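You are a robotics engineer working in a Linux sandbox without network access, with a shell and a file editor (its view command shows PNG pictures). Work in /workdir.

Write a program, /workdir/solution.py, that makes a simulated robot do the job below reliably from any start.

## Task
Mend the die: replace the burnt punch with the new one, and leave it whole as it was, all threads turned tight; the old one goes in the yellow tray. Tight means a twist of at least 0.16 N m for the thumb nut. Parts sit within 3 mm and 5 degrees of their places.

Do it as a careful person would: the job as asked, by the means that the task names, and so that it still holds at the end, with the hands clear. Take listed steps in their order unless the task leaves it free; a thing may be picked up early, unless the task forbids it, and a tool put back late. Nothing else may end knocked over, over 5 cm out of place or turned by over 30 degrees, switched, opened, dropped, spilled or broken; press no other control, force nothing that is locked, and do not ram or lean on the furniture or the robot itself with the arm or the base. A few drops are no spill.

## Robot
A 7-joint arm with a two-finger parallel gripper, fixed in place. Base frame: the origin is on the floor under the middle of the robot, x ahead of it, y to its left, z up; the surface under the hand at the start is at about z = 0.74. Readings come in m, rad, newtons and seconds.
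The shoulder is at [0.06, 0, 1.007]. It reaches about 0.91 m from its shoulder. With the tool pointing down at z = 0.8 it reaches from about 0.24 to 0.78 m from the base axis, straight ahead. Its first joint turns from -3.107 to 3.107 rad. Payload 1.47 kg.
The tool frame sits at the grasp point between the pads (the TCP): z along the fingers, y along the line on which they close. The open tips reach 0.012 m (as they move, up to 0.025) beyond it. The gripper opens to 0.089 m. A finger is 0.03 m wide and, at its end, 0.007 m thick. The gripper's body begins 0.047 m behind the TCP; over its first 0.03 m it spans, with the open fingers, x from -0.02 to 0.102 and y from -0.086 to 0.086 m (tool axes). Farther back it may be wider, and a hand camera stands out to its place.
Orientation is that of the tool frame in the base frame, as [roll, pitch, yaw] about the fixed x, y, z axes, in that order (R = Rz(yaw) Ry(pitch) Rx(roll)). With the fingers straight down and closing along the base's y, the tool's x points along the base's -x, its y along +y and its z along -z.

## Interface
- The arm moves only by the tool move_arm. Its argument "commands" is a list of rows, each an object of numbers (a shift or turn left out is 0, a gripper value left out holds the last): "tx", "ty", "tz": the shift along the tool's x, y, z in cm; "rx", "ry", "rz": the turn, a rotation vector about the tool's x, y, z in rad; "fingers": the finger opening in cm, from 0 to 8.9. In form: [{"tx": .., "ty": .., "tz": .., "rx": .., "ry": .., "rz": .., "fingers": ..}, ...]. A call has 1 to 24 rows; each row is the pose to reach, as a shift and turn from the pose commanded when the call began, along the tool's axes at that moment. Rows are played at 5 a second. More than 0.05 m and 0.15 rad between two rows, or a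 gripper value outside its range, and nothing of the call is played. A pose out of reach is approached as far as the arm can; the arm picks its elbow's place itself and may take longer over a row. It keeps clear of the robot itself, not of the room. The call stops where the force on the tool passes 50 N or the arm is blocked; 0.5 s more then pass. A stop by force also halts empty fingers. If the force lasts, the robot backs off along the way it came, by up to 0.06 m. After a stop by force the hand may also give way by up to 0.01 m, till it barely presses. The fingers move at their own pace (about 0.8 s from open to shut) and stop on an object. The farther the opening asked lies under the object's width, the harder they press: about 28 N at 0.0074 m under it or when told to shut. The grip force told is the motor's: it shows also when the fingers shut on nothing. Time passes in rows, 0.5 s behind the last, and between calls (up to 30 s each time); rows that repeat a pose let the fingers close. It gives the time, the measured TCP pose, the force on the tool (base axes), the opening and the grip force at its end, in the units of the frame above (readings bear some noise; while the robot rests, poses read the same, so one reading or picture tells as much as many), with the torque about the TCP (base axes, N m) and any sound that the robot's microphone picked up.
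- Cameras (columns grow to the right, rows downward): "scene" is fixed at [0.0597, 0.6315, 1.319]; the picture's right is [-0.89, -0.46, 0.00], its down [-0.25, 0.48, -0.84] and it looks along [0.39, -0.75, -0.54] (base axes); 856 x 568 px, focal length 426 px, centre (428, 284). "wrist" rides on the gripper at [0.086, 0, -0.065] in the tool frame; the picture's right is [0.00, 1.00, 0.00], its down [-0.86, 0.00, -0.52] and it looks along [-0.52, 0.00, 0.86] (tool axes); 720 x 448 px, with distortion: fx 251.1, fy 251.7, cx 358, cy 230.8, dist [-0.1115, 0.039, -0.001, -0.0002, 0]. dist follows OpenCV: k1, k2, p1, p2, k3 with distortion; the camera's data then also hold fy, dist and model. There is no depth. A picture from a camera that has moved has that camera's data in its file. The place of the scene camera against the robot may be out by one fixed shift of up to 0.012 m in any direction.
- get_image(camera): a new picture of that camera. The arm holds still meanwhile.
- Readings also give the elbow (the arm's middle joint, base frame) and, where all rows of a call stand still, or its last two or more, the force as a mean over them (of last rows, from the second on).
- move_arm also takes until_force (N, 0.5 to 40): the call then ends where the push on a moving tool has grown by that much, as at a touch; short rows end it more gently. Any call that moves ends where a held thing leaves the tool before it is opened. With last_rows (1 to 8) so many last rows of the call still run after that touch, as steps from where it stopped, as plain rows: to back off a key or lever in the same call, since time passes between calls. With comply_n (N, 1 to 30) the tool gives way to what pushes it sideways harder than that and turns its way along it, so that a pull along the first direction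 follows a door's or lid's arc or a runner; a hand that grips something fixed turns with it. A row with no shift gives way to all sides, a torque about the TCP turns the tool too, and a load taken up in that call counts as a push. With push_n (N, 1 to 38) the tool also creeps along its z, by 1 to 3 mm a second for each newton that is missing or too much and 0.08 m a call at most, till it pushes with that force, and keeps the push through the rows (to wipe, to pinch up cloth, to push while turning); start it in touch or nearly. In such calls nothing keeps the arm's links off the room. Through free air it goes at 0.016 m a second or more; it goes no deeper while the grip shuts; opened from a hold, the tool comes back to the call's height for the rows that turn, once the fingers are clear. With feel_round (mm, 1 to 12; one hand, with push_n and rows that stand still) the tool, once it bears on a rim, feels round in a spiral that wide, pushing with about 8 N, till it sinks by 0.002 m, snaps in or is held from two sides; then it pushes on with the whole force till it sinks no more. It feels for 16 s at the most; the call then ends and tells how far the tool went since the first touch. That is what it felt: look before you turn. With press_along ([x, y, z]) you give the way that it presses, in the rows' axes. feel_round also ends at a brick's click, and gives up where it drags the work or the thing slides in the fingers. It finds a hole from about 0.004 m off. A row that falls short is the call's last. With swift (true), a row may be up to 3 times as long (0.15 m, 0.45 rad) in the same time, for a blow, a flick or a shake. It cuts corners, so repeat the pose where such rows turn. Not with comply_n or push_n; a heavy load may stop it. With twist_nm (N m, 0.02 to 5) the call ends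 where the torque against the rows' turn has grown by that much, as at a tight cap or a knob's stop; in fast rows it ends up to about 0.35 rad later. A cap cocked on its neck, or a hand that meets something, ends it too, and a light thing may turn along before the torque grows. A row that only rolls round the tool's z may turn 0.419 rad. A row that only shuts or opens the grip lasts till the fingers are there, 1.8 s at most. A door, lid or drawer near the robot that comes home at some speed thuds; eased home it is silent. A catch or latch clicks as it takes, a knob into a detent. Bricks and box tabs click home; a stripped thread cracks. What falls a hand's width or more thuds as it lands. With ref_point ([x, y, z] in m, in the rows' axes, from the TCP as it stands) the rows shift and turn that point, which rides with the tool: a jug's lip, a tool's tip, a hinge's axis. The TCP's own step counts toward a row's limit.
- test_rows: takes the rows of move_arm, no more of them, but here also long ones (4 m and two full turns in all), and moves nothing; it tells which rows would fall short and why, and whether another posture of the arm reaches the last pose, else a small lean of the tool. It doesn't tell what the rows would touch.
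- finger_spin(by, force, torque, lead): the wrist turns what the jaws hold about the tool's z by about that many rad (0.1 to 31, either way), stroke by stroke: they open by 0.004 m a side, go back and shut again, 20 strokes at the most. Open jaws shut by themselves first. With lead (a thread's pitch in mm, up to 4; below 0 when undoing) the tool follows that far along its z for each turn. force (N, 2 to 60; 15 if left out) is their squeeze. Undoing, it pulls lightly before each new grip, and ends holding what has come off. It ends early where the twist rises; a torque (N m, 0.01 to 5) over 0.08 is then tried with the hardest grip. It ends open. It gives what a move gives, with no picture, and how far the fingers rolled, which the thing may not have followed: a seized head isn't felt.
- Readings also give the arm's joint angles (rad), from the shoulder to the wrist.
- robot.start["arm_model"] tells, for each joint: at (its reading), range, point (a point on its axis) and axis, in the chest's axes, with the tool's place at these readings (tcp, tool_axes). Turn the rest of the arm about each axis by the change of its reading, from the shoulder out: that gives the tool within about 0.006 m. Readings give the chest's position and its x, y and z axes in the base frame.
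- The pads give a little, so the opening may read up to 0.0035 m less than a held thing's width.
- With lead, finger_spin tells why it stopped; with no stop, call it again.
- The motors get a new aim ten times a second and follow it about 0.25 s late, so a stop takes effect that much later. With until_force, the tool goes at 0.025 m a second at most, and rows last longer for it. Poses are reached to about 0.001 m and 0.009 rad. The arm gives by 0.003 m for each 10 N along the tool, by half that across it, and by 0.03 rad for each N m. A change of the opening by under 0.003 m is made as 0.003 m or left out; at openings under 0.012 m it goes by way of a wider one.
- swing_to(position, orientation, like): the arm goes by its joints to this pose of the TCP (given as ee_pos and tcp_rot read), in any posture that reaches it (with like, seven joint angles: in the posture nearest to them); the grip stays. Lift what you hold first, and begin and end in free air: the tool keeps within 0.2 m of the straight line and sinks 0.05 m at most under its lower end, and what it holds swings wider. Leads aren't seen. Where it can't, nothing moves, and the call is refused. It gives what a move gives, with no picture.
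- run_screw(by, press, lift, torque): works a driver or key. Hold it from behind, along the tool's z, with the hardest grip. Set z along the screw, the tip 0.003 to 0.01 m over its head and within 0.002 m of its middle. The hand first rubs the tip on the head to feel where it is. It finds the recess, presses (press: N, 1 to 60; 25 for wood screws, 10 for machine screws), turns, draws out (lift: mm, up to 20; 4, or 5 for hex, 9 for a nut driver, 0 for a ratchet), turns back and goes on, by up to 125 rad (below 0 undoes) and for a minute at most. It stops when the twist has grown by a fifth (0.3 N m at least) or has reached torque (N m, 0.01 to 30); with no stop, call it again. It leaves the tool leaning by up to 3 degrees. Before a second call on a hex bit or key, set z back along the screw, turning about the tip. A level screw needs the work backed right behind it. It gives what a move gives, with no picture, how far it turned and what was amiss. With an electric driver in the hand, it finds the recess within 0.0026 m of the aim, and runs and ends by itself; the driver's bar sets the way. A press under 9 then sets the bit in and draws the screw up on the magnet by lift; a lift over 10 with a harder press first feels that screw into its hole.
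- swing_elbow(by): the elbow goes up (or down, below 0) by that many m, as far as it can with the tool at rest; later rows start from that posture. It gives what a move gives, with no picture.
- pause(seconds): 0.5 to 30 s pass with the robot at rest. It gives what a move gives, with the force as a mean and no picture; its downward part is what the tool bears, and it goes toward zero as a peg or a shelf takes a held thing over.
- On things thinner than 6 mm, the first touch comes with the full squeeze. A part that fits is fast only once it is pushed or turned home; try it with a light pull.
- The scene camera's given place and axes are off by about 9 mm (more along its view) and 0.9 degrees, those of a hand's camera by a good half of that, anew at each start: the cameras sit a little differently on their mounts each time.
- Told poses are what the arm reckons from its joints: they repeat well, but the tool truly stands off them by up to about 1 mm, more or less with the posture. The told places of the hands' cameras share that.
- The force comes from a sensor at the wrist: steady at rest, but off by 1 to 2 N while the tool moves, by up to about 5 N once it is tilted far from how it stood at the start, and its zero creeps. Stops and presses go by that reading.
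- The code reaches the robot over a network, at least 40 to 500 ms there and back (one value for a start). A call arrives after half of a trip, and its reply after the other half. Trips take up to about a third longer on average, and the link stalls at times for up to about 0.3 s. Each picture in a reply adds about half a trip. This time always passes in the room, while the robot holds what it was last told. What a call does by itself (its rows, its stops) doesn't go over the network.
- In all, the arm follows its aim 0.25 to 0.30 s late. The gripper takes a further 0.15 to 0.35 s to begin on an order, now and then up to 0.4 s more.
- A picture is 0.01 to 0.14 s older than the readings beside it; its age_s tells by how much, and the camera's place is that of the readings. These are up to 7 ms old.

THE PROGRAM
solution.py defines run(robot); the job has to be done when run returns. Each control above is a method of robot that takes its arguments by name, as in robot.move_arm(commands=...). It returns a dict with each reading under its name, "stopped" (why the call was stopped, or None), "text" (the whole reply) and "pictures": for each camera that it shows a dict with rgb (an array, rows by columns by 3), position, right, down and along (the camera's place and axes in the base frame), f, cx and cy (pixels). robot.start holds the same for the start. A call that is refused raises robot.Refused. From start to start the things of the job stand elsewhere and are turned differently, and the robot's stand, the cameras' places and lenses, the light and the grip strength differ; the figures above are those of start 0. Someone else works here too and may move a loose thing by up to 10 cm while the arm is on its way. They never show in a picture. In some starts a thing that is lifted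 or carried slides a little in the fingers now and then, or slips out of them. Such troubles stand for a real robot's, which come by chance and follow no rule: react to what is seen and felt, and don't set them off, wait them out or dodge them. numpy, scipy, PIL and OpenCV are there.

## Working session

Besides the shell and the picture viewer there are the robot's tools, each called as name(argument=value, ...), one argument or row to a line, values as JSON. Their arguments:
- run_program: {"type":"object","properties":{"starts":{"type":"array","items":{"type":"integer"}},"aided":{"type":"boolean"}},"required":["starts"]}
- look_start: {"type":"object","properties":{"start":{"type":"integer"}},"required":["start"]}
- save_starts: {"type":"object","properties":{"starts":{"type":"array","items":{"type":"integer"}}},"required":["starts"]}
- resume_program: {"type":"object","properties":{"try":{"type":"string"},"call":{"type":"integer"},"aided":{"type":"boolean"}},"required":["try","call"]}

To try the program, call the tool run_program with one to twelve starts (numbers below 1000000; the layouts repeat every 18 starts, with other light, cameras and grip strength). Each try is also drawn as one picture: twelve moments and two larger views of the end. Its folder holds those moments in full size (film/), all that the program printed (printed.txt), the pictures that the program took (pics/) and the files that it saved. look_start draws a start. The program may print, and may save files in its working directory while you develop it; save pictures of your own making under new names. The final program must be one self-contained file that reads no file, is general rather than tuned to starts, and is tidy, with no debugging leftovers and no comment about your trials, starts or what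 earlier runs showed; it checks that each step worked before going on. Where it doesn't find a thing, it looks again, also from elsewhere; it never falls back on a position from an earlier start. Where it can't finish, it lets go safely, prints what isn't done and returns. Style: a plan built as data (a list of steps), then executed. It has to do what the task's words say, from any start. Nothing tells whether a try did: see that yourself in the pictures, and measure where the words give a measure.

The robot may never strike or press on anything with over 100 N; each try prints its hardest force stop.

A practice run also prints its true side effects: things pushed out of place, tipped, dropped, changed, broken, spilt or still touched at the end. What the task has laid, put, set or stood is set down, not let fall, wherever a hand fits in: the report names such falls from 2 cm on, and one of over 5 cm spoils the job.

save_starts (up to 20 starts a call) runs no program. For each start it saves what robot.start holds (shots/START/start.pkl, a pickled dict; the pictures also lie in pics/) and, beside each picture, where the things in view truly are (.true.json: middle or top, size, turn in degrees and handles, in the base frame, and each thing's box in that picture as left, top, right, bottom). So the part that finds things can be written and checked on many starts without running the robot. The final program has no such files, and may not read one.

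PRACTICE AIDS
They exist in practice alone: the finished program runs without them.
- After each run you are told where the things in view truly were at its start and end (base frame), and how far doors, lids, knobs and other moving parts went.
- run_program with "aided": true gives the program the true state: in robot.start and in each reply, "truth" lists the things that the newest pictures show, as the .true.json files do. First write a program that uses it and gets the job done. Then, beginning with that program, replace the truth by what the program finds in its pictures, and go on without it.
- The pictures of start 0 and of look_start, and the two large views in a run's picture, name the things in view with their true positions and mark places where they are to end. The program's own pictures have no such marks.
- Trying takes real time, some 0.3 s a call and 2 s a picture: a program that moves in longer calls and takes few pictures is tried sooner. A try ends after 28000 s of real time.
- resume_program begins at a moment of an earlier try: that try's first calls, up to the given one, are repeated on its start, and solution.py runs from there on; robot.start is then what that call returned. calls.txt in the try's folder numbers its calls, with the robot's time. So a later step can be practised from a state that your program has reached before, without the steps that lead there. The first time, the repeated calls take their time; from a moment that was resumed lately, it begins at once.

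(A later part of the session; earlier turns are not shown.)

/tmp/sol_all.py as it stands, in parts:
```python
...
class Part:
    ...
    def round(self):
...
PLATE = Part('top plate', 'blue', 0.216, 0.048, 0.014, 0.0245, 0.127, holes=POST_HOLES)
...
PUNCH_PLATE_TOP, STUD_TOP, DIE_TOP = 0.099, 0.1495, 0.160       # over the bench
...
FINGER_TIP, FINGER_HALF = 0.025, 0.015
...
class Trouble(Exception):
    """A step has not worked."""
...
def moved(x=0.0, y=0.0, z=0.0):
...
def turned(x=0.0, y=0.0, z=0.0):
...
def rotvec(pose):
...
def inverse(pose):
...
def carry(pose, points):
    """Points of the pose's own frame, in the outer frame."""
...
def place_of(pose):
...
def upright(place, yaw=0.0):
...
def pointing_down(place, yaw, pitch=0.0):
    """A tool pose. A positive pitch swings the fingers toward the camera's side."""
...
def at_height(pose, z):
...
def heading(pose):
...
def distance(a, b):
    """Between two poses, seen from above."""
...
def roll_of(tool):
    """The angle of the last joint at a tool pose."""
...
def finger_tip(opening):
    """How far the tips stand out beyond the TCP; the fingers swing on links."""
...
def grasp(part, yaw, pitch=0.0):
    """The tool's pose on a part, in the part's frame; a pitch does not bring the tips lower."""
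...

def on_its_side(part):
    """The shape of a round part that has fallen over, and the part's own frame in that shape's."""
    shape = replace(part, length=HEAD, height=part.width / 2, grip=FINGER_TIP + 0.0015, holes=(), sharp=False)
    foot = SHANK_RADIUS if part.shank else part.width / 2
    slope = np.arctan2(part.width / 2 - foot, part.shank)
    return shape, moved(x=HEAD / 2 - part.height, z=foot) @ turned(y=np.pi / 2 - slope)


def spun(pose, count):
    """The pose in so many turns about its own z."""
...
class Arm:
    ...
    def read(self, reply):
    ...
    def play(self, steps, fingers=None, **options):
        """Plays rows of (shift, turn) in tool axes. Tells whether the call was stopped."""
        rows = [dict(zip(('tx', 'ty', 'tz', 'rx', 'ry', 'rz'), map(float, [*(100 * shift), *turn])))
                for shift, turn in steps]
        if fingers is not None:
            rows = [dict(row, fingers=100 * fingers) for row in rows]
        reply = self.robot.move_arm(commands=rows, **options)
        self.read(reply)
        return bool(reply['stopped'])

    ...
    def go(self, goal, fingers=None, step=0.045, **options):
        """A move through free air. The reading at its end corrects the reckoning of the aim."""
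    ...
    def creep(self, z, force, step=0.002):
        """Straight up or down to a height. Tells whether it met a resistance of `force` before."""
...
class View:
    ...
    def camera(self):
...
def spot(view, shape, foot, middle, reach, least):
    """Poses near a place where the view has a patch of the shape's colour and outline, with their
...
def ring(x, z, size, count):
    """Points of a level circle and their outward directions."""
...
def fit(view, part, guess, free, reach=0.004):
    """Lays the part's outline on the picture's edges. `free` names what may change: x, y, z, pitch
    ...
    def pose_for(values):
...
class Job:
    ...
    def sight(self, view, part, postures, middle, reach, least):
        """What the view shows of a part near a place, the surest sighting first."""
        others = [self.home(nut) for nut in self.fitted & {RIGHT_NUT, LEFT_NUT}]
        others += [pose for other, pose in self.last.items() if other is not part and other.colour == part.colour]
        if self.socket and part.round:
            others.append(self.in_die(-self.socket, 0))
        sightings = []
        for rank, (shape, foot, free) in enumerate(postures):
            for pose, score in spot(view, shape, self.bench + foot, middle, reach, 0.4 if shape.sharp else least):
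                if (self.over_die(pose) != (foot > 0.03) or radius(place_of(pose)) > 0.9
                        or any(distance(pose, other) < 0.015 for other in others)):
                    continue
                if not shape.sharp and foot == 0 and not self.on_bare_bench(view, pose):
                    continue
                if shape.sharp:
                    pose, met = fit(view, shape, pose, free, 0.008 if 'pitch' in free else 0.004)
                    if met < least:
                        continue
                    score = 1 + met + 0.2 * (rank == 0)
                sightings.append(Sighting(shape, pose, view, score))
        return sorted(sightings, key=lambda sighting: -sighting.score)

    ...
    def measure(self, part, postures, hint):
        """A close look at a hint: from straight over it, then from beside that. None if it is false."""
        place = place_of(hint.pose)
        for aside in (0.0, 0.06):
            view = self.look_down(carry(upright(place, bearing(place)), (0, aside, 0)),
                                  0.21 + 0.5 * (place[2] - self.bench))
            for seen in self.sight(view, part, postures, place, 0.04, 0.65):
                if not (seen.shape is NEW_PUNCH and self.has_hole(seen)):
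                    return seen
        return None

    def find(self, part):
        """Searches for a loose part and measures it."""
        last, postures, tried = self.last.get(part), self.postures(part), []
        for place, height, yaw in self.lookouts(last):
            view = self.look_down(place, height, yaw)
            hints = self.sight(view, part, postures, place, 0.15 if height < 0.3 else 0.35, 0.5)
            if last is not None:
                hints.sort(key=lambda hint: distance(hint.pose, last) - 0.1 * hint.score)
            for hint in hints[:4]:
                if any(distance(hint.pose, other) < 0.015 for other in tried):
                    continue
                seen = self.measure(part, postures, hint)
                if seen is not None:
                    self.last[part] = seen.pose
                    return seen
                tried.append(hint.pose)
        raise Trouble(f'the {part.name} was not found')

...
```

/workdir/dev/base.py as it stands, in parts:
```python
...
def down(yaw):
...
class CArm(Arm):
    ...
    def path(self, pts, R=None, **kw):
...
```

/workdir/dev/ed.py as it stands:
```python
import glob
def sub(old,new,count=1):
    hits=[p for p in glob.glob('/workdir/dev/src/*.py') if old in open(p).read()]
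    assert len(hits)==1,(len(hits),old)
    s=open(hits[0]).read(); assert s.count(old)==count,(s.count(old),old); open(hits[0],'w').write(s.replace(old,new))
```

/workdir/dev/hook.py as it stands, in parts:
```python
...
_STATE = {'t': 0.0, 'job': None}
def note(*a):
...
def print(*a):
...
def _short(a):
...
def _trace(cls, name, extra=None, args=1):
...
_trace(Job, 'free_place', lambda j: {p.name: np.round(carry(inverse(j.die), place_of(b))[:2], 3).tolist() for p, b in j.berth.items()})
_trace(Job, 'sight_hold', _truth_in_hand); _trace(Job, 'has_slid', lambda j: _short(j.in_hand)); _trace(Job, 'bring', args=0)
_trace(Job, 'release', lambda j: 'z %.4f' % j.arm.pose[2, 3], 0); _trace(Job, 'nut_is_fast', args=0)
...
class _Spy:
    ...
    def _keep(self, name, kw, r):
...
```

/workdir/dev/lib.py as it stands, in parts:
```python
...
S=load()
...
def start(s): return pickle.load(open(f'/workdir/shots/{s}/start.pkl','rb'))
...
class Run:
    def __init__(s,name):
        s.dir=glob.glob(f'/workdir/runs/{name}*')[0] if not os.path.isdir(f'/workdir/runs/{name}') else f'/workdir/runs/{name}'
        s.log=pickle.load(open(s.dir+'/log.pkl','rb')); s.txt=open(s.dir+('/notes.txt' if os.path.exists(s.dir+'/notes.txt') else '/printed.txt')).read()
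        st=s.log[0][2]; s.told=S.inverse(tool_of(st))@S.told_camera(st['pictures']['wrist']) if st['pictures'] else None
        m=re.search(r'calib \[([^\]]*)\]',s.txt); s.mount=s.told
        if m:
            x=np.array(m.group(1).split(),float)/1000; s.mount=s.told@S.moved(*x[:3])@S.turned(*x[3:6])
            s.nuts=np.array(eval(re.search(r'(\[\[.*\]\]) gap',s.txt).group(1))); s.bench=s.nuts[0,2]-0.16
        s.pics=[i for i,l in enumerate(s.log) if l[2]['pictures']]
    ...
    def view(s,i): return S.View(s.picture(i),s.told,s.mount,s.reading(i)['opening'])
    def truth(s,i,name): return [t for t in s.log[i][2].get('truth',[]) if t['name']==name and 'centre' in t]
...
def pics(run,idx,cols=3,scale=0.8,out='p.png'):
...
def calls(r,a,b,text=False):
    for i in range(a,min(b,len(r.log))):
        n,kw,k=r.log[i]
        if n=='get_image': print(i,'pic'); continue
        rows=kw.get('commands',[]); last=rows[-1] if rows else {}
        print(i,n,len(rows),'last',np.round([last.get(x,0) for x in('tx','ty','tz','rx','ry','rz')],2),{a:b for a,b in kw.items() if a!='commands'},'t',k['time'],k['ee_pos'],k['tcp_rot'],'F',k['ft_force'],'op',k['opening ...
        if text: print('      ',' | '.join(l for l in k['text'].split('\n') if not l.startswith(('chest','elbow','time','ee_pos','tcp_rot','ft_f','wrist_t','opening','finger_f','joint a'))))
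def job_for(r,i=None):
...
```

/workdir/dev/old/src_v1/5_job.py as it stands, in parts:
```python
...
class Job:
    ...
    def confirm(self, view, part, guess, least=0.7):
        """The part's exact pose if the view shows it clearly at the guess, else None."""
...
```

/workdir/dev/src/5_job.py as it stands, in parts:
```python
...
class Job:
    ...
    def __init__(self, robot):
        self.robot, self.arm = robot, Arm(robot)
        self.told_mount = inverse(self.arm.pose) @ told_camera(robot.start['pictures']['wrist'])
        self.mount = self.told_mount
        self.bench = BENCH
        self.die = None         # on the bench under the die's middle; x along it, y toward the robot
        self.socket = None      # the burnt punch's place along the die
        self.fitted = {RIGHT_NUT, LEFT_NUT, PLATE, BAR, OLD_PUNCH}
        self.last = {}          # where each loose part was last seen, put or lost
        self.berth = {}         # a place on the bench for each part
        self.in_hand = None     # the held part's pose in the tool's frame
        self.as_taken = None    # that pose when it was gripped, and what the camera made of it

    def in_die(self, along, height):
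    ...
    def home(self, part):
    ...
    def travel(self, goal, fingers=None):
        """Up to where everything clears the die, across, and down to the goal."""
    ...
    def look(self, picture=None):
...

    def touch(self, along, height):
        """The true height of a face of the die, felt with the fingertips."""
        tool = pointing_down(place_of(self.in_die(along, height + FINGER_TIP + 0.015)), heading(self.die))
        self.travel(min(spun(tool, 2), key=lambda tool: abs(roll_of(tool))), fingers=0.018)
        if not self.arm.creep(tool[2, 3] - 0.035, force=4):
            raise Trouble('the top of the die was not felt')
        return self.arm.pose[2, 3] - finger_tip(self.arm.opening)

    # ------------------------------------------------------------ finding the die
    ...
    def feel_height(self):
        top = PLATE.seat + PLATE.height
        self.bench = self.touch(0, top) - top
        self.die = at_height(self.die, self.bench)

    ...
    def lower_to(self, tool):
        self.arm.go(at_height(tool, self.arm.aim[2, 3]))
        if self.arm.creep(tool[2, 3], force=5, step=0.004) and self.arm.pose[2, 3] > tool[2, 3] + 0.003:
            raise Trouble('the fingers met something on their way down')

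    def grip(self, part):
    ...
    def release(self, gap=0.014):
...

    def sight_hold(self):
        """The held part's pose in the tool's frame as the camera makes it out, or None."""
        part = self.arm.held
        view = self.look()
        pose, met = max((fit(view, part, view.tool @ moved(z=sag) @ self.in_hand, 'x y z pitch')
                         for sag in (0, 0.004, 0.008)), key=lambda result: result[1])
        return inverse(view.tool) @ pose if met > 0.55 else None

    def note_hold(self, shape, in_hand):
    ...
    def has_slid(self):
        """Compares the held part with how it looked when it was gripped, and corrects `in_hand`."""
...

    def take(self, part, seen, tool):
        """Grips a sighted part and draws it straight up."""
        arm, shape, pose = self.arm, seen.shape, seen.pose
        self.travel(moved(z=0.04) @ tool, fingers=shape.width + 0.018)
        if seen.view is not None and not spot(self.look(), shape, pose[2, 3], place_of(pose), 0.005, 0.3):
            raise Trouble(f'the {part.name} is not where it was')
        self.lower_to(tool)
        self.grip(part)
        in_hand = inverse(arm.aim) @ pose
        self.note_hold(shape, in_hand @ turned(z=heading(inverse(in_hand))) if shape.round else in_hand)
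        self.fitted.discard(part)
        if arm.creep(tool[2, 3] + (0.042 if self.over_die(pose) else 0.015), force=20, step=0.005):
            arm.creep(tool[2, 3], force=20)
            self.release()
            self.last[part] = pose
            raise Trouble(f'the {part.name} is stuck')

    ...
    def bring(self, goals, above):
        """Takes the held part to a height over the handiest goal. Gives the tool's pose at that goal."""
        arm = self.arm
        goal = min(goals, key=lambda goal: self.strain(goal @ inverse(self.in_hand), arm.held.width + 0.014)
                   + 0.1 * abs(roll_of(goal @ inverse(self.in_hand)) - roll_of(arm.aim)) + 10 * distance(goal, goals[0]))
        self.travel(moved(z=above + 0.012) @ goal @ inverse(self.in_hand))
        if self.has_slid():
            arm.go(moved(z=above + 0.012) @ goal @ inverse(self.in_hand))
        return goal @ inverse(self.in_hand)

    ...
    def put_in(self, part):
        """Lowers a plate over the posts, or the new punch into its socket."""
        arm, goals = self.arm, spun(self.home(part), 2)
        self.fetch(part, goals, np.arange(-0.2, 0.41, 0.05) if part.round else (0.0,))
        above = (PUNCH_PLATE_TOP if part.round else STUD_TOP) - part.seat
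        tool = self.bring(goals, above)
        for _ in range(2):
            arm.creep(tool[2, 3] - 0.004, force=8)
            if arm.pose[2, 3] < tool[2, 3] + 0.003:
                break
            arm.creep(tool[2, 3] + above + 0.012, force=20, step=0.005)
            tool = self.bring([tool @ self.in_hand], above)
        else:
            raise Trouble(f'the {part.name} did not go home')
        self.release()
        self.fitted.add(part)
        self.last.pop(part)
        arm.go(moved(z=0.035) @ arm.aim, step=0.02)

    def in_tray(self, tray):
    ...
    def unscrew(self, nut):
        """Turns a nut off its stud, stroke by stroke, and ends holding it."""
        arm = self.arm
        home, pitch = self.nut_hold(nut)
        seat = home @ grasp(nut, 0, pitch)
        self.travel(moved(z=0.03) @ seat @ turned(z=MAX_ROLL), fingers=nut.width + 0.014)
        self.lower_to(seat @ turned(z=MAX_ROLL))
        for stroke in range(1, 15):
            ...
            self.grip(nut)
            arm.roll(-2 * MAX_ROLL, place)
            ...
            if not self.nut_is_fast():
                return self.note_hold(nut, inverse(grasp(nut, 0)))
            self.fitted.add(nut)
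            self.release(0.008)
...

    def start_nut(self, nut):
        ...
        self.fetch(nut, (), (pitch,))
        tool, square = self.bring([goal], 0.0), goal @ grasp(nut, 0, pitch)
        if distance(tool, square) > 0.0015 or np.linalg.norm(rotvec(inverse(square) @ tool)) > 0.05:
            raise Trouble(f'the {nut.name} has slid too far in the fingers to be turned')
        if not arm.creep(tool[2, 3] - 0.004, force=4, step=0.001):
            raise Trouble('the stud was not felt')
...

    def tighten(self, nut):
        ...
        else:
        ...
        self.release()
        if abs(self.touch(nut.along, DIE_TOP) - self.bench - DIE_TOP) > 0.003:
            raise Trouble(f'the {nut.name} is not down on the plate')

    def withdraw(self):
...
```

View /workdir/v/p.png

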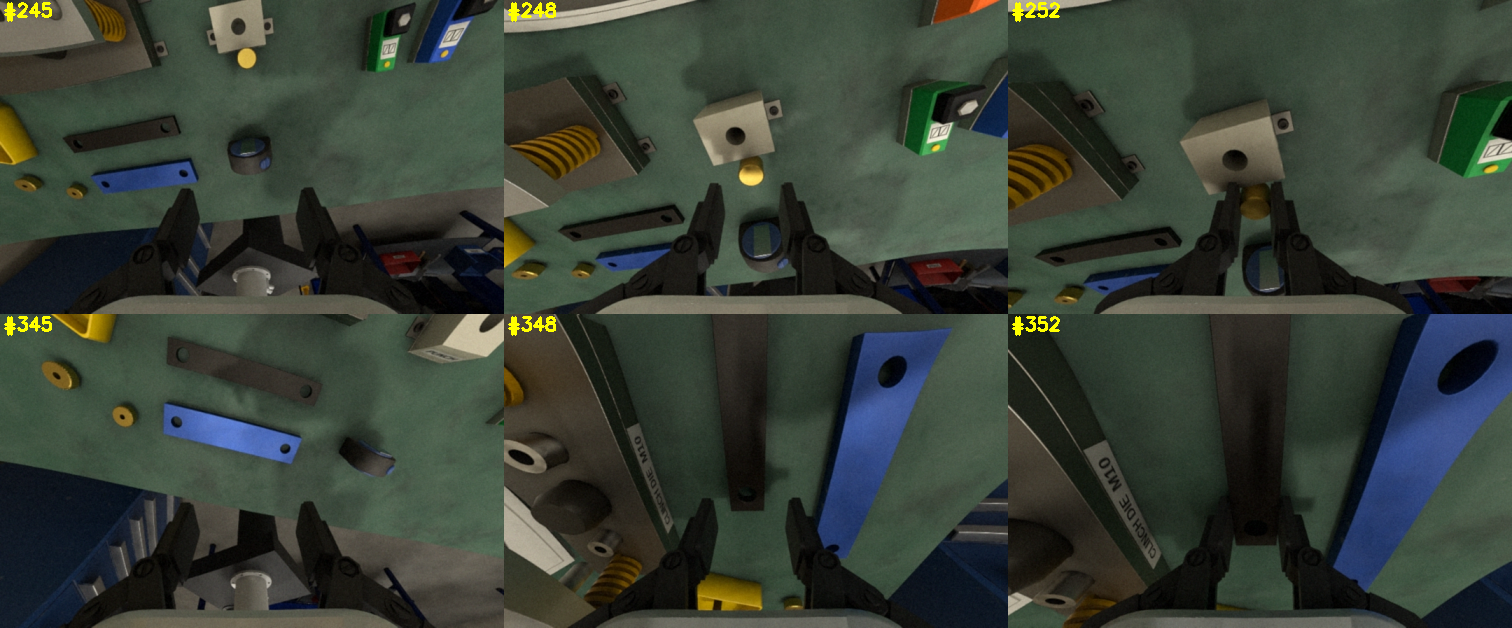

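```bash
cd /workdir/dev; cat > t14.py <<'E'
from lib import *
cases=[]
for d in sorted(glob.glob('/workdir/runs/018_*')):
    r=Run(os.path.basename(d)); step=''; prev=None
    for l in r.txt.split('\n'):
        if '==' in l: step=l.split('== ')[1]
        if 'best_hold' in l or 'nut_is_fast' in l: prev='grip'
        m=re.search(r'#(\d+)\]\s+sight_hold',l)
        if not m: continue
        i=int(m.group(1))-1
        name=[n for n in ('thumb nut','top plate','backing bar','new punch') if n in step][0]
        part={'thumb nut':S.NUT,'top plate':S.PLATE,'backing bar':S.BAR,'new punch':S.NEW_PUNCH}[name]
        v=r.view(i); ts=[t for t in r.log[i][2]['truth'] if name in t['name'] and 'centre' in t and np.linalg.norm(np.array(t['centre'])-v.tool[:3,3])<0.06]
        if ts:
            c=S.carry(S.inverse(v.tool),ts[0]['centre'])
            cases.append((os.path.basename(d),i,name,prev=='grip',c,ts[0]['tilt'],v.tool[2,3]))
        prev=None
pickle.dump(cases,open('/tmp/inhand.pkl','wb')); print(len(cases))
for name in ('thumb nut','top plate','backing bar','new punch'):
    print(name,[(c[0][9:],c[1],int(c[3]),*np.round(c[4]*1000).astype(int).tolist(),c[5]) for c in cases if c[2]==name and (abs(c[4][0])>0.0015 or c[5]>1 or abs(c[4][2]-{'thumb nut':.018,'top plate':.0175,'backing bar':.0215,'new punch':.039}[name])>0.002)])
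E
python t14.py; grep -h "sight_hold" /workdir/runs/018_start{25,28,22}/notes.txt | cut -c18-120 | awk '{printf "%s%s", $0, (NR%2?" || ":"\n")}' | sed 's/sight_hold -> //g; s/  */ /g'
```

```text
ht_hold -> [-0.0032 0.0005 0.0311]/[-180. 0. 0.] TRUE off [ 0.5 -0.2 1.1] tilt 0 || ht_hold -> [-0.0032 0.0006 0.0311]/[-180. -0.2 0. ] TRUE off [ 1.4 -0.1 0.8] tilt 0
ght_hold -> [-0.0033 0.0005 0.031 ]/[-180. -0.7 0. ] TRUE off [0.9 0. 0.5] tilt 0 || ght_hold -> [-0.0029 0.0005 0.0308]/[-180. 0.1 0. ] TRUE off [1.1 0.5 0.5] tilt 0
ght_hold -> [-0.0005 0.0005 0.0246]/[-180. -0.3 0. ] TRUE off [-0.7 0. 0.1] tilt 0 || ght_hold -> [-0.0005 0.0005 0.0245]/[-180. -0.4 0. ] TRUE off [-1. -0.1 -0. ] tilt 0
ght_hold -> None TRUE off [-1. -0. 0.5] tilt 0 || ght_hold -> [-0.0009 0.0005 0.0722]/[-180. 3.1 0. ] TRUE off [ 0.2 -0.2 0.8] tilt 0
ght_hold -> [0.0012 0.0004 0.0718]/[-180. 5. 0.] TRUE off [ 0.9 -0.3 1.1] tilt 0 || ght_hold -> [0.0002 0.0005 0.0276]/[-180. 0.1 180. ] TRUE off [ 0.4 -0.4 0.8] tilt 0
ght_hold -> None TRUE off [ 0.2 -0.5 0.5] tilt 0 || ght_hold -> [0.0007 0.0006 0.0246]/[180. 0.1 180. ] TRUE off [ 0.8 -0.5 0.2] tilt 0
ght_hold -> [0.0008 0.0005 0.0247]/[180. 0.1 180. ] TRUE off [ 0.6 -0.3 0.4] tilt 0 || ght_hold -> [-0.0047 0.0004 0.0303]/[-179.9 -0.9 -0. ] TRUE off [-0.3 0.1 0.5] tilt 1
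ght_hold -> [-0.0053 0.0004 0.0309]/[-179.9 -0.4 -0. ] TRUE off [-0.7 -0.1 0.9] tilt 1 || ght_hold -> [-0.0034 0.0005 0.0301]/[-180. -0.4 -0. ] TRUE off [0.3 0.2 0.4] tilt 1
ght_hold -> [-0.0037 0.0005 0.0306]/[-180. 0.4 0. ] TRUE off [ 0.5 -0. -0.1] tilt 1 || ht_hold -> [-0.0038 -0.0002 0.0313]/[180. -1. -0.] TRUE off [0.6 0.4 1. ] tilt 0
ht_hold -> [-0.0035 -0.0001 0.0311]/[-180. -0.5 0. ] TRUE off [0.7 0.3 1. ] tilt 0 || ght_hold -> [-0.0044 -0.0001 0.0308]/[-180. -3.1 0. ] TRUE off [0.6 0.5 0.2] tilt 0
ght_hold -> [-0.0028 -0.0001 0.0302]/[-180. -0.1 0. ] TRUE off [1.3 0.2 0.7] tilt 0 || ght_hold -> [ 0.0004 -0.0001 0.0249]/[-179.9 0.1 0. ] TRUE off [-0.6 0.1 0.9] tilt 0
ght_hold -> [-0.0001 -0.0001 0.0255]/[-180. 0.3 -180. ] TRUE off [-0.5 -0.5 1.5] tilt 0 || ght_hold -> [-0.0001 -0.0001 0.0256]/[-180. 0.3 -180. ] TRUE off [-0.3 -0.2 1.2] tilt 0
ght_hold -> None TRUE off [-0.3 -0. -0.4] tilt 0 || ght_hold -> [-0.011 -0.0001 0.0721]/[-180. -6.4 -0. ] TRUE off [-0.1 -0.1 0.4] tilt 0
ght_hold -> None TRUE off [-0.6 -0.5 0.3] tilt 1 || ght_hold -> [ 0. -0. 0.0263]/[ 180. 0.4 -180. ] TRUE off [0.2 0.3 0.2] tilt 0
ght_hold -> None TRUE off [-0.1 0.5 0.1] tilt 0 || ght_hold -> [-0.0007 -0. 0.0248]/[180. 0.1 179.9] TRUE off [-0.9 0.2 0.7] tilt 0
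ght_hold -> [-0.0007 -0. 0.0249]/[180. 0.1 179.9] TRUE off [-1.5 0.4 1.2] tilt 0 || ght_hold -> [-0.0047 -0. 0.0302]/[-180. -1.2 -0. ] TRUE off [-0.1 -0.2 0.4] tilt 0
ght_hold -> [-0.0047 -0.0001 0.0305]/[-180. -0.6 -0. ] TRUE off [-0.3 -0.4 0.8] tilt 0 || ght_hold -> [-0.0043 -0.0002 0.0311]/[180. -1.2 0. ] TRUE off [0. 0.4 1.3] tilt 1
ght_hold -> [-0.0041 -0.0003 0.0312]/[180. -0.5 0. ] TRUE off [-0.2 0. 1.1] tilt 1 || ht_hold -> [-0.0046 -0.0003 0.0288]/[180. -0.7 -0. ] TRUE off [-0.3 -0.3 -0.2] tilt 0
ht_hold -> [-0.0045 -0.0003 0.0289]/[-180. -0.4 0. ] TRUE off [-0.4 0. -0.3] tilt 0 || ght_hold -> [-0.0039 -0.0003 0.0301]/[180. 0.1 -0. ] TRUE off [-0.6 -0.5 1.1] tilt 0
ght_hold -> [-0.0042 -0.0002 0.0303]/[180. -0.3 -0. ] TRUE off [-0.7 -0.1 1.8] tilt 0 || ght_hold -> [-0.0005 0. 0.0242]/[180. 0.2 0. ] TRUE off [-0.4 -0. 0.4] tilt 0
ght_hold -> [-0.0005 0. 0.0242]/[180. 0.2 0. ] TRUE off [-0. 0. 0.3] tilt 0 || ght_hold -> None TRUE off [-0.4 0.4 0.3] tilt 0
ght_hold -> [-0.0058 -0.0004 0.0717]/[180. 0.1 -0. ] TRUE off [-0.7 0.7 0.5] tilt 0 || ght_hold -> None TRUE off [0.1 0.6 0.5] tilt 0
ght_hold -> [-0.0004 -0.0001 0.0265]/[180. -0.1 180. ] TRUE off [0.7 0.8 0.3] tilt 0 || ght_hold -> None TRUE off [0.5 0. 0.2] tilt 0
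ght_hold -> [-0.0003 -0. 0.025 ]/[-180. -0.3 180. ] TRUE off [0.3 0.8 1.1] tilt 0 || ght_hold -> [-0.0003 -0. 0.025 ]/[-180. -0.3 180. ] TRUE off [ 0.3 -0.2 0.5] tilt 0
ght_hold -> [-0.0039 -0.0003 0.0291]/[-180. -0.9 -0. ] TRUE off [0.2 0.2 0.3] tilt 0 || ght_hold -> [-0.0035 -0.0002 0.0294]/[-180. -1. -0.] TRUE off [0.8 0.2 0.6] tilt 1
ght_hold -> [-0.003 -0.0002 0.0292]/[-180. 0.1 0. ] TRUE off [ 0.6 -0.3 1. ] tilt 0 || ght_hold -> [-0.0046 -0.0003 0.029 ]/[-180. -0.9 -0. ] TRUE off [-0.1 0.2 0.1] tilt 0
ght_hold -> [-0.0042 -0.0003 0.0289]/[-180. -0.3 -0. ] TRUE off [-0.6 0.3 -0. ] tilt 0 || Traceback (most recent call last):
  File "/workdir/dev/t14.py", line 11, in <module>
    name=[n for n in ('thumb nut','top plate','backing bar','new punch') if n in step][0]
         ~~~~~~~~~~~~~~~~~~~~~~~~~~~~~~~~~~~~~~~~~~~~~~~~~~~~~~~~~~~~~~~~~~~~~~~~~~~~~^^^
IndexError: list index out of range
```

```bash
cd /workdir/dev; cp -r src old/src_v2; python - <<'E'
from ed import sub
import re
sub("""                         'black': 2 * (r - g)}""","""                         'black': np.minimum(2 * (r - g), (100 - self.brightness) / 2)}""")
sub("""    and yaw in the part's own frame. Gives the pose and the share of the outline that was met.\"\"\"""",
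    """    and yaw in the part's own frame. Gives the pose and the share of the outline that was met; for a
    plate, of its sides or of its holes and ends, whichever is less.\"\"\"""")
sub("""    return pose_for(values), met.mean()
""","""    sides = np.abs(outward[:, 0]) < 1e-6
    groups = [met] if part.round else [met[sides], met[~sides]]
    return pose_for(values), min(group.sum() / max(len(group), 8) for group in groups)
""")
E
cat > t14.py <<'E'
from lib import *
PARTS={'thumb nut':S.NUT,'top plate':S.PLATE,'backing bar':S.BAR,'new punch':S.NEW_PUNCH}
res=[]
for d in sorted(glob.glob('/workdir/runs/018_*')):
    r=Run(os.path.basename(d)); step=''
    for l in r.txt.split('\n'):
        m=re.search(r'#(\d+)\]\s+best_hold <([a-z ]+?) \[([^\]]*)\]/\[([^\]]*)\] ([\d.]+)> -> \[',l)
        if not m or float(m.group(5))==0: continue
        name=[n for n in PARTS if n in m.group(2)]
        if not name: continue
        part=PARTS[name[0]]; pose=S.moved(*np.array(m.group(3).split(),float)); pose[:3,:3]=S.Rotation.from_euler('xyz',np.array(m.group(4).split(),float),degrees=True).as_matrix()
        out=[]
        for i in [i for i in r.pics if int(m.group(1))<=i<int(m.group(1))+9][:2]:
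            v=r.view(i)
            if part.round:
                f=S.spot(v,part,pose[2,3],pose[:3,3],0.02,0.1)
                out.append((round(float(f[0][1]),2),round(1000*float(S.distance(f[0][0],pose)),1)) if f else None)
            else:
                p,met=S.fit(v,part,pose,'x y yaw'); out.append((round(float(met),2),round(1000*float(S.distance(p,pose)),1)))
        res.append((name[0],d[-7:],int(m.group(1)),float(m.group(5)),round(pose[2,3],2),out))
for n in PARTS:
    print(n); print('  ',' '.join('%s#%d z%.2f %s;'%(x[1][-2:],x[2],x[4],x[5]) for x in res if x[0]==n))
E
python t14.py
```

```text
thumb nut
   15#92 z0.89 [(0.94, 2.1), (0.87, 2.1)]; 15#162 z0.74 [(0.97, 2.1), (0.88, 3.4)]; 15#415 z0.74 [(0.98, 2.1), (0.89, 2.1)]; 15#485 z0.74 [(0.94, 3.4), (0.88, 2.1)]; 22#280 z0.74 [(0.94, 3.4), (0.87, 2.1)]; 22#296 z0.74 [(0.94, 3.4), (0.87, 2.1)]; 22#367 z0.74 [(0.96, 2.1), (0.85, 2.1)]; 25#281 z0.74 [(0.95, 3.0), (0.89, 3.4)]; 25#351 z0.74 [(0.95, 3.4), (0.89, 3.4)]; 26#484 z0.74 [(0.95, 3.4), (0.87, 2.1)]; 26#553 z0.74 [(0.92, 4.2), (0.86, 2.1)]; 28#306 z0.74 [(0.94, 3.0), (0.86, 3.0)]; 28#376 z0.74 [(0.95, 3.4), (0.89, 3.4)]; 31#286 z0.74 [(0.95, 3.0), (0.91, 3.0)]; 31#359 z0.74 [(0.97, 4.7), (0.9, 4.5)]; 31#375 z0.74 [(0.97, 3.4), (0.89, 4.5)]; t5#276 z0.74 [(0.93, 3.4), (0.86, 3.0)]; t5#348 z0.74 [(0.93, 4.2), (0.86, 3.4)];
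top plate
   15#392 z0.74 [(1.0, 0.5), (0.98, 0.6)]; 22#260 z0.74 [(1.0, 0.1), (1.0, 0.7)]; 25#258 z0.74 [(1.0, 0.4), (1.0, 0.5)]; 26#464 z0.74 [(1.0, 0.5), (0.96, 0.2)]; 28#170 z0.74 [(1.0, 0.4), (0.91, 0.5)]; 28#275 z0.74 [(0.0, 0.0), (0.0, 0.0)]; 28#283 z0.74 [(1.0, 0.6), (0.98, 0.2)]; 31#262 z0.74 [(1.0, 0.4), (0.98, 0.1)]; t5#256 z0.74 [(0.92, 0.7), (0.98, 0.8)];
backing bar
   15#346 z0.74 [(0.02, 5.2), (0.0, 2.9)]; 15#371 z0.74 [(0.79, 0.6), (0.5, 0.3)]; 22#239 z0.74 [(0.93, 0.3), (0.85, 1.0)]; 25#237 z0.74 [(0.77, 0.6), (0.7, 0.6)]; 26#238 z0.74 [(0.85, 0.4), (0.85, 0.2)]; 26#279 z0.74 [(0.87, 0.8), (0.85, 0.4)]; 26#320 z0.74 [(0.92, 0.7), (0.83, 1.3)]; 26#362 z0.74 [(0.9, 0.5), (0.85, 0.6)]; 26#401 z0.74 [(0.88, 0.3), (0.85, 0.2)]; 26#443 z0.74 [(0.73, 0.4), (0.85, 0.3)]; 28#254 z0.74 [(0.9, 0.6), (0.68, 0.7)]; 29#251 z0.74 [(0.88, 1.1), (0.82, 1.2)]; 29#295 z0.74 [(0.88, 0.9), (0.79, 1.1)]; 29#337 z0.74 [(0.87, 0.8), (0.79, 0.7)]; 29#380 z0.74 [(0.88, 0.8), (0.79, 1.0)]; 29#422 z0.74 [(0.81, 0.8), (0.79, 0.8)]; 29#465 z0.74 [(0.85, 0.8), (0.79, 0.9)]; 31#239 z0.74 [(0.77, 0.7), (0.82, 0.5)]; t5#235 z0.74 [(0.71, 0.7), (0.84, 0.6)];
new punch
   15#246 z0.74 [(0.96, 3.4), (0.91, 3.4)]; 15#285 z0.74 [(0.95, 3.4), (0.92, 4.5)]; 15#325 z0.74 [(0.95, 3.4), (0.91, 3.0)]; 22#218 z0.74 [(0.88, 3.0), (0.87, 1.5)]; 25#216 z0.74 [(0.9, 3.0), (0.88, 3.0)]; 26#217 z0.74 [(0.88, 1.5), (0.87, 1.5)]; 28#233 z0.74 [(0.94, 2.1), (0.91, 2.1)]; 29#222 z0.74 [(0.88, 1.5), (0.87, 0.0)]; 31#218 z0.74 [(0.84, 3.0), (0.87, 3.0)]; t5#214 z0.74 [(0.96, 3.4), (0.9, 1.5)];
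```

```bash
cd /workdir/dev; python - <<'E'
from ed import sub
s=open('src/5_job.py').read()
a=s.index("    def sight_hold(self):"); b=s.index("    def take(self, part, seen, tool):")
s=s[:a]+'''    def confirm(self, seen):
        """Makes sure that a sighted part has not been moved meanwhile."""
        if seen.view is None:
            return
        view, shape = self.look(), seen.shape
        if shape.sharp and not shape.round:
            pose, met = fit(view, shape, seen.pose, 'x y yaw')
            there = met > 0.3 and distance(pose, seen.pose) < 0.003
        else:
            found = spot(view, shape, seen.pose[2, 3], place_of(seen.pose), 0.02, 0.3)
            there = bool(found) and distance(found[0][0], seen.pose) < (0.007 if shape.sharp else 0.012)
        if not there:
            raise Trouble(f'the {shape.name} is not where it was')

'''+s[b:]
open('src/5_job.py','w').write(s)
sub("""        if seen.view is not None and not spot(self.look(), shape, pose[2, 3], place_of(pose), 0.005, 0.3):
            raise Trouble(f'the {part.name} is not where it was')
        self.lower_to(tool)
        self.grip(part)
        in_hand = inverse(arm.aim) @ pose
        self.note_hold(shape, in_hand @ turned(z=heading(inverse(in_hand))) if shape.round else in_hand)
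""","""        self.confirm(seen)
        self.lower_to(tool)
        self.confirm(seen)
        self.grip(part)
        self.in_hand = between_pads(shape, inverse(arm.pose) @ pose)
""")
sub("""        self.as_taken = None    # that pose when it was gripped, and what the camera made of it
""","")
sub("""        if self.has_slid():
            arm.go(moved(z=above + 0.012) @ goal @ inverse(self.in_hand))
""","")
sub("""                return self.note_hold(nut, inverse(grasp(nut, 0)))
""","""                self.in_hand = inverse(grasp(nut, 0))
                return
""")
sub("""        tool, square = self.bring([goal], 0.0), goal @ grasp(nut, 0, pitch)
        if distance(tool, square) > 0.0015 or np.linalg.norm(rotvec(inverse(square) @ tool)) > 0.05:
            raise Trouble(f'the {nut.name} has slid too far in the fingers to be turned')
""","""        tool = self.bring([goal], 0.0)
""")
sub("""def on_its_side(part):""",'''def between_pads(shape, pose):
    """A part's pose in the tool's frame once the pads have squared it up: x, z and pitch remain."""
    pitch = np.arctan2(-pose[0, 2], -pose[2, 2])
    ends_swapped = pose[1, 1] > 0 and not shape.round
    return moved(x=pose[0, 3], z=pose[2, 3]) @ turned(y=pitch) @ turned(x=np.pi) @ turned(z=np.pi * ends_swapped)


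def on_its_side(part):''')
sub("""        self.arm.go(at_height(tool, self.arm.aim[2, 3]))
        if self.arm.creep(tool[2, 3], force=5, step=0.004) and self.arm.pose[2, 3] > tool[2, 3] + 0.003:
            raise Trouble('the fingers met something on their way down')
""",'''        """Down to a hold. Fingers that meet something just short of it stay a little higher."""
        arm = self.arm
        arm.go(at_height(tool, arm.aim[2, 3]))
        free = arm.force[2]
        arm.creep(tool[2, 3], force=5, step=0.004)
        if arm.pose[2, 3] > tool[2, 3] + 0.004:
            raise Trouble('the fingers met something on their way down')
        if arm.force[2] > free + 1.5:
            arm.go(at_height(arm.aim, arm.pose[2, 3] + 0.0025))
''')
sub('''        """Lowers a plate over the posts, or the new punch into its socket."""''','''        """Lowers a plate over the posts, or the new punch into its socket, and feels that it is down."""''')
sub("""        for _ in range(2):
            arm.creep(tool[2, 3] - 0.004, force=8)
            if arm.pose[2, 3] < tool[2, 3] + 0.003:
                break
            arm.creep(tool[2, 3] + above + 0.012, force=20, step=0.005)
            tool = self.bring([tool @ self.in_hand], above)
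        else:
            raise Trouble(f'the {part.name} did not go home')
        self.release()
        self.fitted.add(part)
        self.last.pop(part)
        arm.go(moved(z=0.035) @ arm.aim, step=0.02)
""","""        for shift in [np.zeros(3), *ring(0, 0, 0.002, 6)[0]]:
            arm.go(moved(*shift) @ at_height(tool, arm.aim[2, 3]))
            arm.creep(tool[2, 3] - 0.004, force=8)
            if arm.pose[2, 3] < tool[2, 3] + 0.008:
                break
            arm.creep(tool[2, 3] + above + 0.012, force=20, step=0.005)
        else:
            raise Trouble(f'the {part.name} did not go home')
        self.release()
        self.last[part] = self.home(part)
        arm.go(moved(z=0.035) @ arm.aim, step=0.02)
        self.feel_seated(part)
        self.fitted.add(part)
        self.last.pop(part)
""")
sub("""        if abs(self.touch(nut.along, DIE_TOP) - self.bench - DIE_TOP) > 0.003:
            raise Trouble(f'the {nut.name} is not down on the plate')
""","""        self.feel_seated(nut)
""")
sub('''    def touch(self, along, height):
        """The true height of a face of the die, felt with the fingertips."""
        tool = pointing_down(place_of(self.in_die(along, height + FINGER_TIP + 0.015)), heading(self.die))
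        self.travel(min(spun(tool, 2), key=lambda tool: abs(roll_of(tool))), fingers=0.018)
        if not self.arm.creep(tool[2, 3] - 0.035, force=4):
            raise Trouble('the top of the die was not felt')
        return self.arm.pose[2, 3] - finger_tip(self.arm.opening)
''','''    def touch(self, part):
        """Feels for the top of a part in the die. Gives how much higher it is than expected."""
        top = carry(self.home(part), (0, 0, part.height))
        tool = pointing_down(top + (0, 0, FINGER_TIP + 0.015), heading(self.die))
        self.travel(min(spun(tool, 2), key=lambda tool: abs(roll_of(tool))), fingers=0.013)
        if not self.arm.creep(tool[2, 3] - 0.035, force=4):
            raise Trouble(f'the {part.name} was not felt')
        return self.arm.pose[2, 3] - finger_tip(self.arm.opening) - top[2]

    def feel_seated(self, part):
        if abs(self.touch(part)) > 0.003:
            raise Trouble(f'the {part.name} is not down in its place')
''')
sub("""        top = PLATE.seat + PLATE.height
        self.bench = self.touch(0, top) - top
""","""        self.bench += self.touch(PLATE)
""")
s=open('hook.py').read()
s=s.replace("_trace(Job, 'sight_hold', _truth_in_hand); _trace(Job, 'has_slid', lambda j: _short(j.in_hand)); _trace(Job, 'bring', args=0)","_trace(Job, 'bring', lambda j: _short(j.in_hand), 0)")
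open('hook.py','w').write(s)
E
grep -h "touch\|calib \[" /workdir/runs/018_*/notes.txt | awk '{$1="";print}' | cut -c1-150 | head -40
cat > t15.py <<'E'
from lib import *
# bar / plate / tray sightings with the new met
for d in sorted(glob.glob('/workdir/runs/018_*')):
    r=Run(os.path.basename(d)); j=job_for(r); out={}
    for i in r.pics[8:]:
        v=None
        for name,part in (('black backing bar',S.BAR),('blue top plate',S.PLATE),('yellow tray',S.TRAY)):
            for t in r.truth(i,name)[:1]:
                if t['centre'][2]>0.77 or len(out.get(name,[]))>=9: continue
                v=v or r.view(i); pose=S.upright((*t['centre'][:2],r.bench),np.radians(t['yaw']))
                if np.linalg.norm((pose[:3,3]-v.camera[:3,3])[:2])>0.2 or v.tool[2,3]<0.9 or v.opening<0.06: continue
                p,met=S.fit(v,part,pose,'x y yaw'); out.setdefault(name,[]).append('%.2f'%met+('*' if np.linalg.norm((pose[:3,3]-v.camera[:3,3])[:2])<0.03 else ''))
    print(d[-7:],*[n[-5:]+' '+' '.join(o)+' |' for n,o in out.items()])
E
python t15.py
```

```text
 22 #9] touch . -> 0.8813
 47 #26] calib [ 2.94 1.55 -5.19 -8.34 -1.88 7.81] [[0.5742, -0.4301, 0.9003], [0.6986, -0.3056, 0.9003]] gap
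 #480] touch 0.0880 -> 0.9010
 #550] touch -0.0880 -> 0.9000
 23 #9] touch . -> 0.8816
 46 #27] calib [ 4.92 1.45 12.02 -1.07 -5.25 0.04] [[0.7098, -0.0475, 0.9006], [0.7097, 0.1285, 0.9006]] gap
 780 #361] touch 0.0880 -> 0.9004
 940 #431] touch -0.0880 -> 0.9005
 20 #7] touch . -> 0.8815
 46 #25] calib [ 0.78 0.65 -5.88 -2.14 12.9 1.58] [[0.6603, 0.0527, 0.9005], [0.6601, 0.2287, 0.9005]] gap
 804 #346] touch 0.0880 -> 0.9000
 974 #414] touch -0.0880 -> 0.9001
 19 #7] touch . -> 0.8808
 44 #25] calib [-2.18 -5.91 7.94 -2.15 5.21 0.85] [[0.4326, -0.43, 0.8998], [0.557, -0.3055, 0.8998]] gap
 #548] touch 0.0880 -> 0.8997
 #621] touch -0.0880 -> 0.8998
 20 #7] touch . -> 0.8816
 46 #25] calib [ 0.72 3.83 -3.14 -0.3 5.36 -4.71] [[0.7102, 0.0523, 0.9006], [0.7099, 0.2283, 0.9006]] gap
 884 #371] touch 0.0880 -> 0.9004
 #443] touch -0.0880 -> 0.9003
 38 #13] touch . -> 0.8808
 63 #31] calib [-3.46 -3.88 -5.03 -6.25 -0.75 -8.86] [[0.6097, 0.1522, 0.8998], [0.6097, 0.3282, 0.8998]] gap
 20 #9] touch . -> 0.8816
 44 #27] calib [-0.23 -1.08 6.94 -6.06 -3.35 -3.86] [[0.6599, 0.2027, 0.9006], [0.6597, 0.3787, 0.9006]] gap
 787 #354] touch 0.0880 -> 0.9015
 987 #440] touch -0.0880 -> 0.9004
 18 #7] touch . -> 0.8823
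 45 #25] calib [-2.44 -2.83 4.8 -3.55 3.11 1.51] [[0.5391, -0.4654, 0.9013], [0.6636, -0.341, 0.9013]] gap
 818 #343] touch 0.0880 -> 0.9016
 995 #413] touch -0.0880 -> 0.9014
start15  tray 0.50 0.94* 0.91 0.90 0.47 0.47 0.91 0.86 0.94* | plate 1.00 1.00 1.00 1.00 1.00 1.00* 1.00* | g bar 0.60 0.75* 0.73* 0.60 0.80* |
start22  tray 0.50 0.93* 0.94* 0.94* 0.94* 0.94* 0.94* 0.94* | plate 1.00 1.00 1.00 1.00* 1.00* | g bar 0.96 0.96* 0.94* |
start25  tray 0.50 0.94* 0.96* 0.96* 0.94* 0.94* 0.94* 0.94* | plate 1.00 0.98 1.00 1.00* 0.98* | g bar 0.83 0.90* 0.98* |
start26  tray 0.50 0.94* 0.94* 0.94* 0.96* 0.94* 0.00 0.00 0.94* | plate 1.00 1.00 1.00 1.00 1.00 1.00 1.00 1.00 1.00 | g bar 0.86 0.90* 0.92* 0.94* 0.96* 0.87* 0.96* 0.88* 0.96* |
start28  tray 0.82 0.95* 0.93* 0.93* 0.95* 0.93* 0.00 0.00 0.94* | plate 1.00* 1.00* 1.00 1.00 1.00 1.00* 1.00* 1.00 1.00* | g bar 0.96 0.97* 1.00* |
start29  tray 0.42 0.94* 0.94* 0.94* 0.94* 0.94* | plate 1.00 1.00 1.00 1.00 1.00 1.00 1.00 1.00 1.00 | g bar 0.85 0.94 0.90 0.98* 1.00* 0.98* 1.00* 1.00* 1.00* |
start31  tray 0.95* 0.93* 0.93* 0.97* 0.95* 0.00 0.93* 0.93* | plate 1.00 1.00 1.00 1.00* 1.00* | g bar 0.77 0.84* 0.98* |
_start5  tray 0.50 0.94* 0.25 0.38 0.38 0.38 0.94* 0.94* 0.94* | plate 1.00 1.00 1.00 1.00* 1.00* | g bar 0.90 0.87* 0.83* |
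```

```bash
cd /workdir/dev; python - <<'E'
from ed import sub
sub("0.4 if shape.sharp else least):","0.4 if shape.sharp else least + 0.1):")
sub("0.15 if height < 0.3 else 0.35, 0.5)","0.15 if height < 0.3 else 0.35, 0.4)")
sub("place, 0.04, 0.65):","place, 0.04, 0.6):")
from lib import *
for d in sorted(glob.glob('/workdir/runs/01[5678]_*')):
    if not os.path.exists(d+'/log.pkl'): continue
    r=Run(os.path.basename(d))
    for i,(n,kw,x) in enumerate(r.log):
        if x.get('stopped') and 'left the tool' in x['stopped']:
            k=i-1
            while not (r.log[k][0]=='move_arm' and r.log[k][1]['commands'][0].get('fingers')==0): k-=1
            g=r.log[k][2]; l=kw['commands'][-1]
            print(d[-11:],i,'since grip: calls',i-k,'t %.1f'%(x['time']-g['time']),'w',g['opening'],'moved',(np.array(x['ee_pos'])-g['ee_pos']).round(3),'z0',g['ee_pos'][2],x['stopped'][:18],'of',len(kw['commands']),np.round([l['tx'],l['ty'],l['tz']],1))
E
```

```text
/016_start1 236 since grip: calls 4 t 6.1 w 0.0319 moved [0.001 0.    0.174] z0 0.7666 stopped in row 6:  of 7 [  0.   -0.  -14.5]
/016_start5 215 since grip: calls 2 t 2.6 w 0.0221 moved [0.   0.   0.03] z0 0.8115 stopped in row 6:  of 6 [ 0.7 -0.  -2.9]
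017_start29 147 since grip: calls 4 t 7.1 w 0.0317 moved [-0.001  0.     0.029] z0 0.9168 stopped in row 3:  of 3 [ 0.  -0.  -2.3]
/017_start5 158 since grip: calls 2 t 2.9 w 0.0479 moved [-0.    -0.     0.036] z0 0.893 stopped in row 8:  of 9 [ 0.  -0.  -4.2]
018_start15 86 since grip: calls 4 t 7.3 w 0.0316 moved [-0.    -0.     0.029] z0 0.9167 stopped in row 3:  of 3 [-0.   0.  -2.3]
018_start15 155 since grip: calls 6 t 15.4 w 0.0316 moved [-0.03   0.259 -0.09 ] z0 0.9172 stopped in row 8:  of 11 [ 0.1  0.  15.1]
018_start15 365 since grip: calls 14 t 28.3 w 0.0319 moved [0.001 0.    0.018] z0 0.7672 stopped in row 3:  of 5 [ 0.  -0.   1.9]
018_start22 289 since grip: calls 3 t 2.4 w 0.0316 moved [0.    0.    0.019] z0 0.7673 stopped in row 1:  of 7 [  0.    0.  -16.3]
018_start28 164 since grip: calls 5 t 14.1 w 0.048 moved [-0.23  -0.001 -0.1  ] z0 0.8924 stopped in row 11: of 11 [-0.   0.  15.1]
018_start31 369 since grip: calls 4 t 5.7 w 0.0317 moved [ 0.039 -0.042  0.178] z0 0.7681 stopped in row 6:  of 20 [-12.  -22.7   0. ]
```

```bash
cd /workdir/dev; cat > drop.py <<'E'


# ======== development only: drops held parts on purpose, to practise the recovery
_D = {'rng': None, 'done': set(), 'left': None, 'key': None}
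def DROP(spy, f, kw):
    job, step = _STATE['job'], _STATE.get('step')
    def real(**k):
        r = f(**k); spy._keep('move_arm', k, r); return r
    if _D['rng'] is None:
        _D['rng'] = np.random.default_rng(int(np.sum(spy.start['pictures']['wrist']['rgb']) % 100003) + DROP_SEED)
    held = job.arm.held
    rows = kw['commands']
    if held is None or held in job.fitted or step in _D['done'] or 'fingers' in rows[0] or kw.get('until_force') in (4, 8) or 'twist_nm' in kw or 'tight' in step:
        return real(**kw)
    if _D['key'] != step:
        _D['key'] = step
        chance = [p for word, p in DROP_CHANCE.items() if word in step]
        if not chance or _D['rng'].random() > chance[0]:
            _D['done'].add(step); return real(**kw)
        _D['left'] = int(_D['rng'].integers(*DROP_ROWS))
    if _D['left'] >= len(rows):
        _D['left'] -= len(rows); return real(**kw)
    k = _D['left']; _D['done'].add(step)
    cut = [dict(r) for r in rows[:k + 3]]
    for r in cut[k:]: r['fingers'] = 100 * held.width + 1.2
    real(**dict(kw, commands=cut))
    real(commands=[{'fingers': 100 * held.width + 1.2}] * 3)
    r = real(commands=[{'fingers': 0}] * 2)
    note('DROPPED', held.name, 'die frame', np.round(carry(inverse(job.die), r['ee_pos']), 3), 'opening', r['opening'])
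    return dict(r, stopped='stopped: test')
E
cat > build.sh <<'E'
#!/bin/bash
# build.sh [extra line] [drop]
cd /workdir; cat dev/src/*.py > solution.py; [ -n "$1" ] && echo "$1" >> solution.py; cat dev/hook.py >> solution.py; [ -n "$2" ] && cat dev/drop.py >> solution.py; python -m py_compile solution.py && wc -l solution.py
E
./build.sh "DROP_SEED=1; DROP_ROWS=(2,36); DROP_CHANCE={'burnt':0.6,'new punch':0.7,'nut':0.35,'bar':0.4,'plate':0.3}" drop; python -m pyflakes /tmp/sol_all.py 2>&1 | head
```

```text
1296 solution.py
python3.13: No module named pyflakes
```

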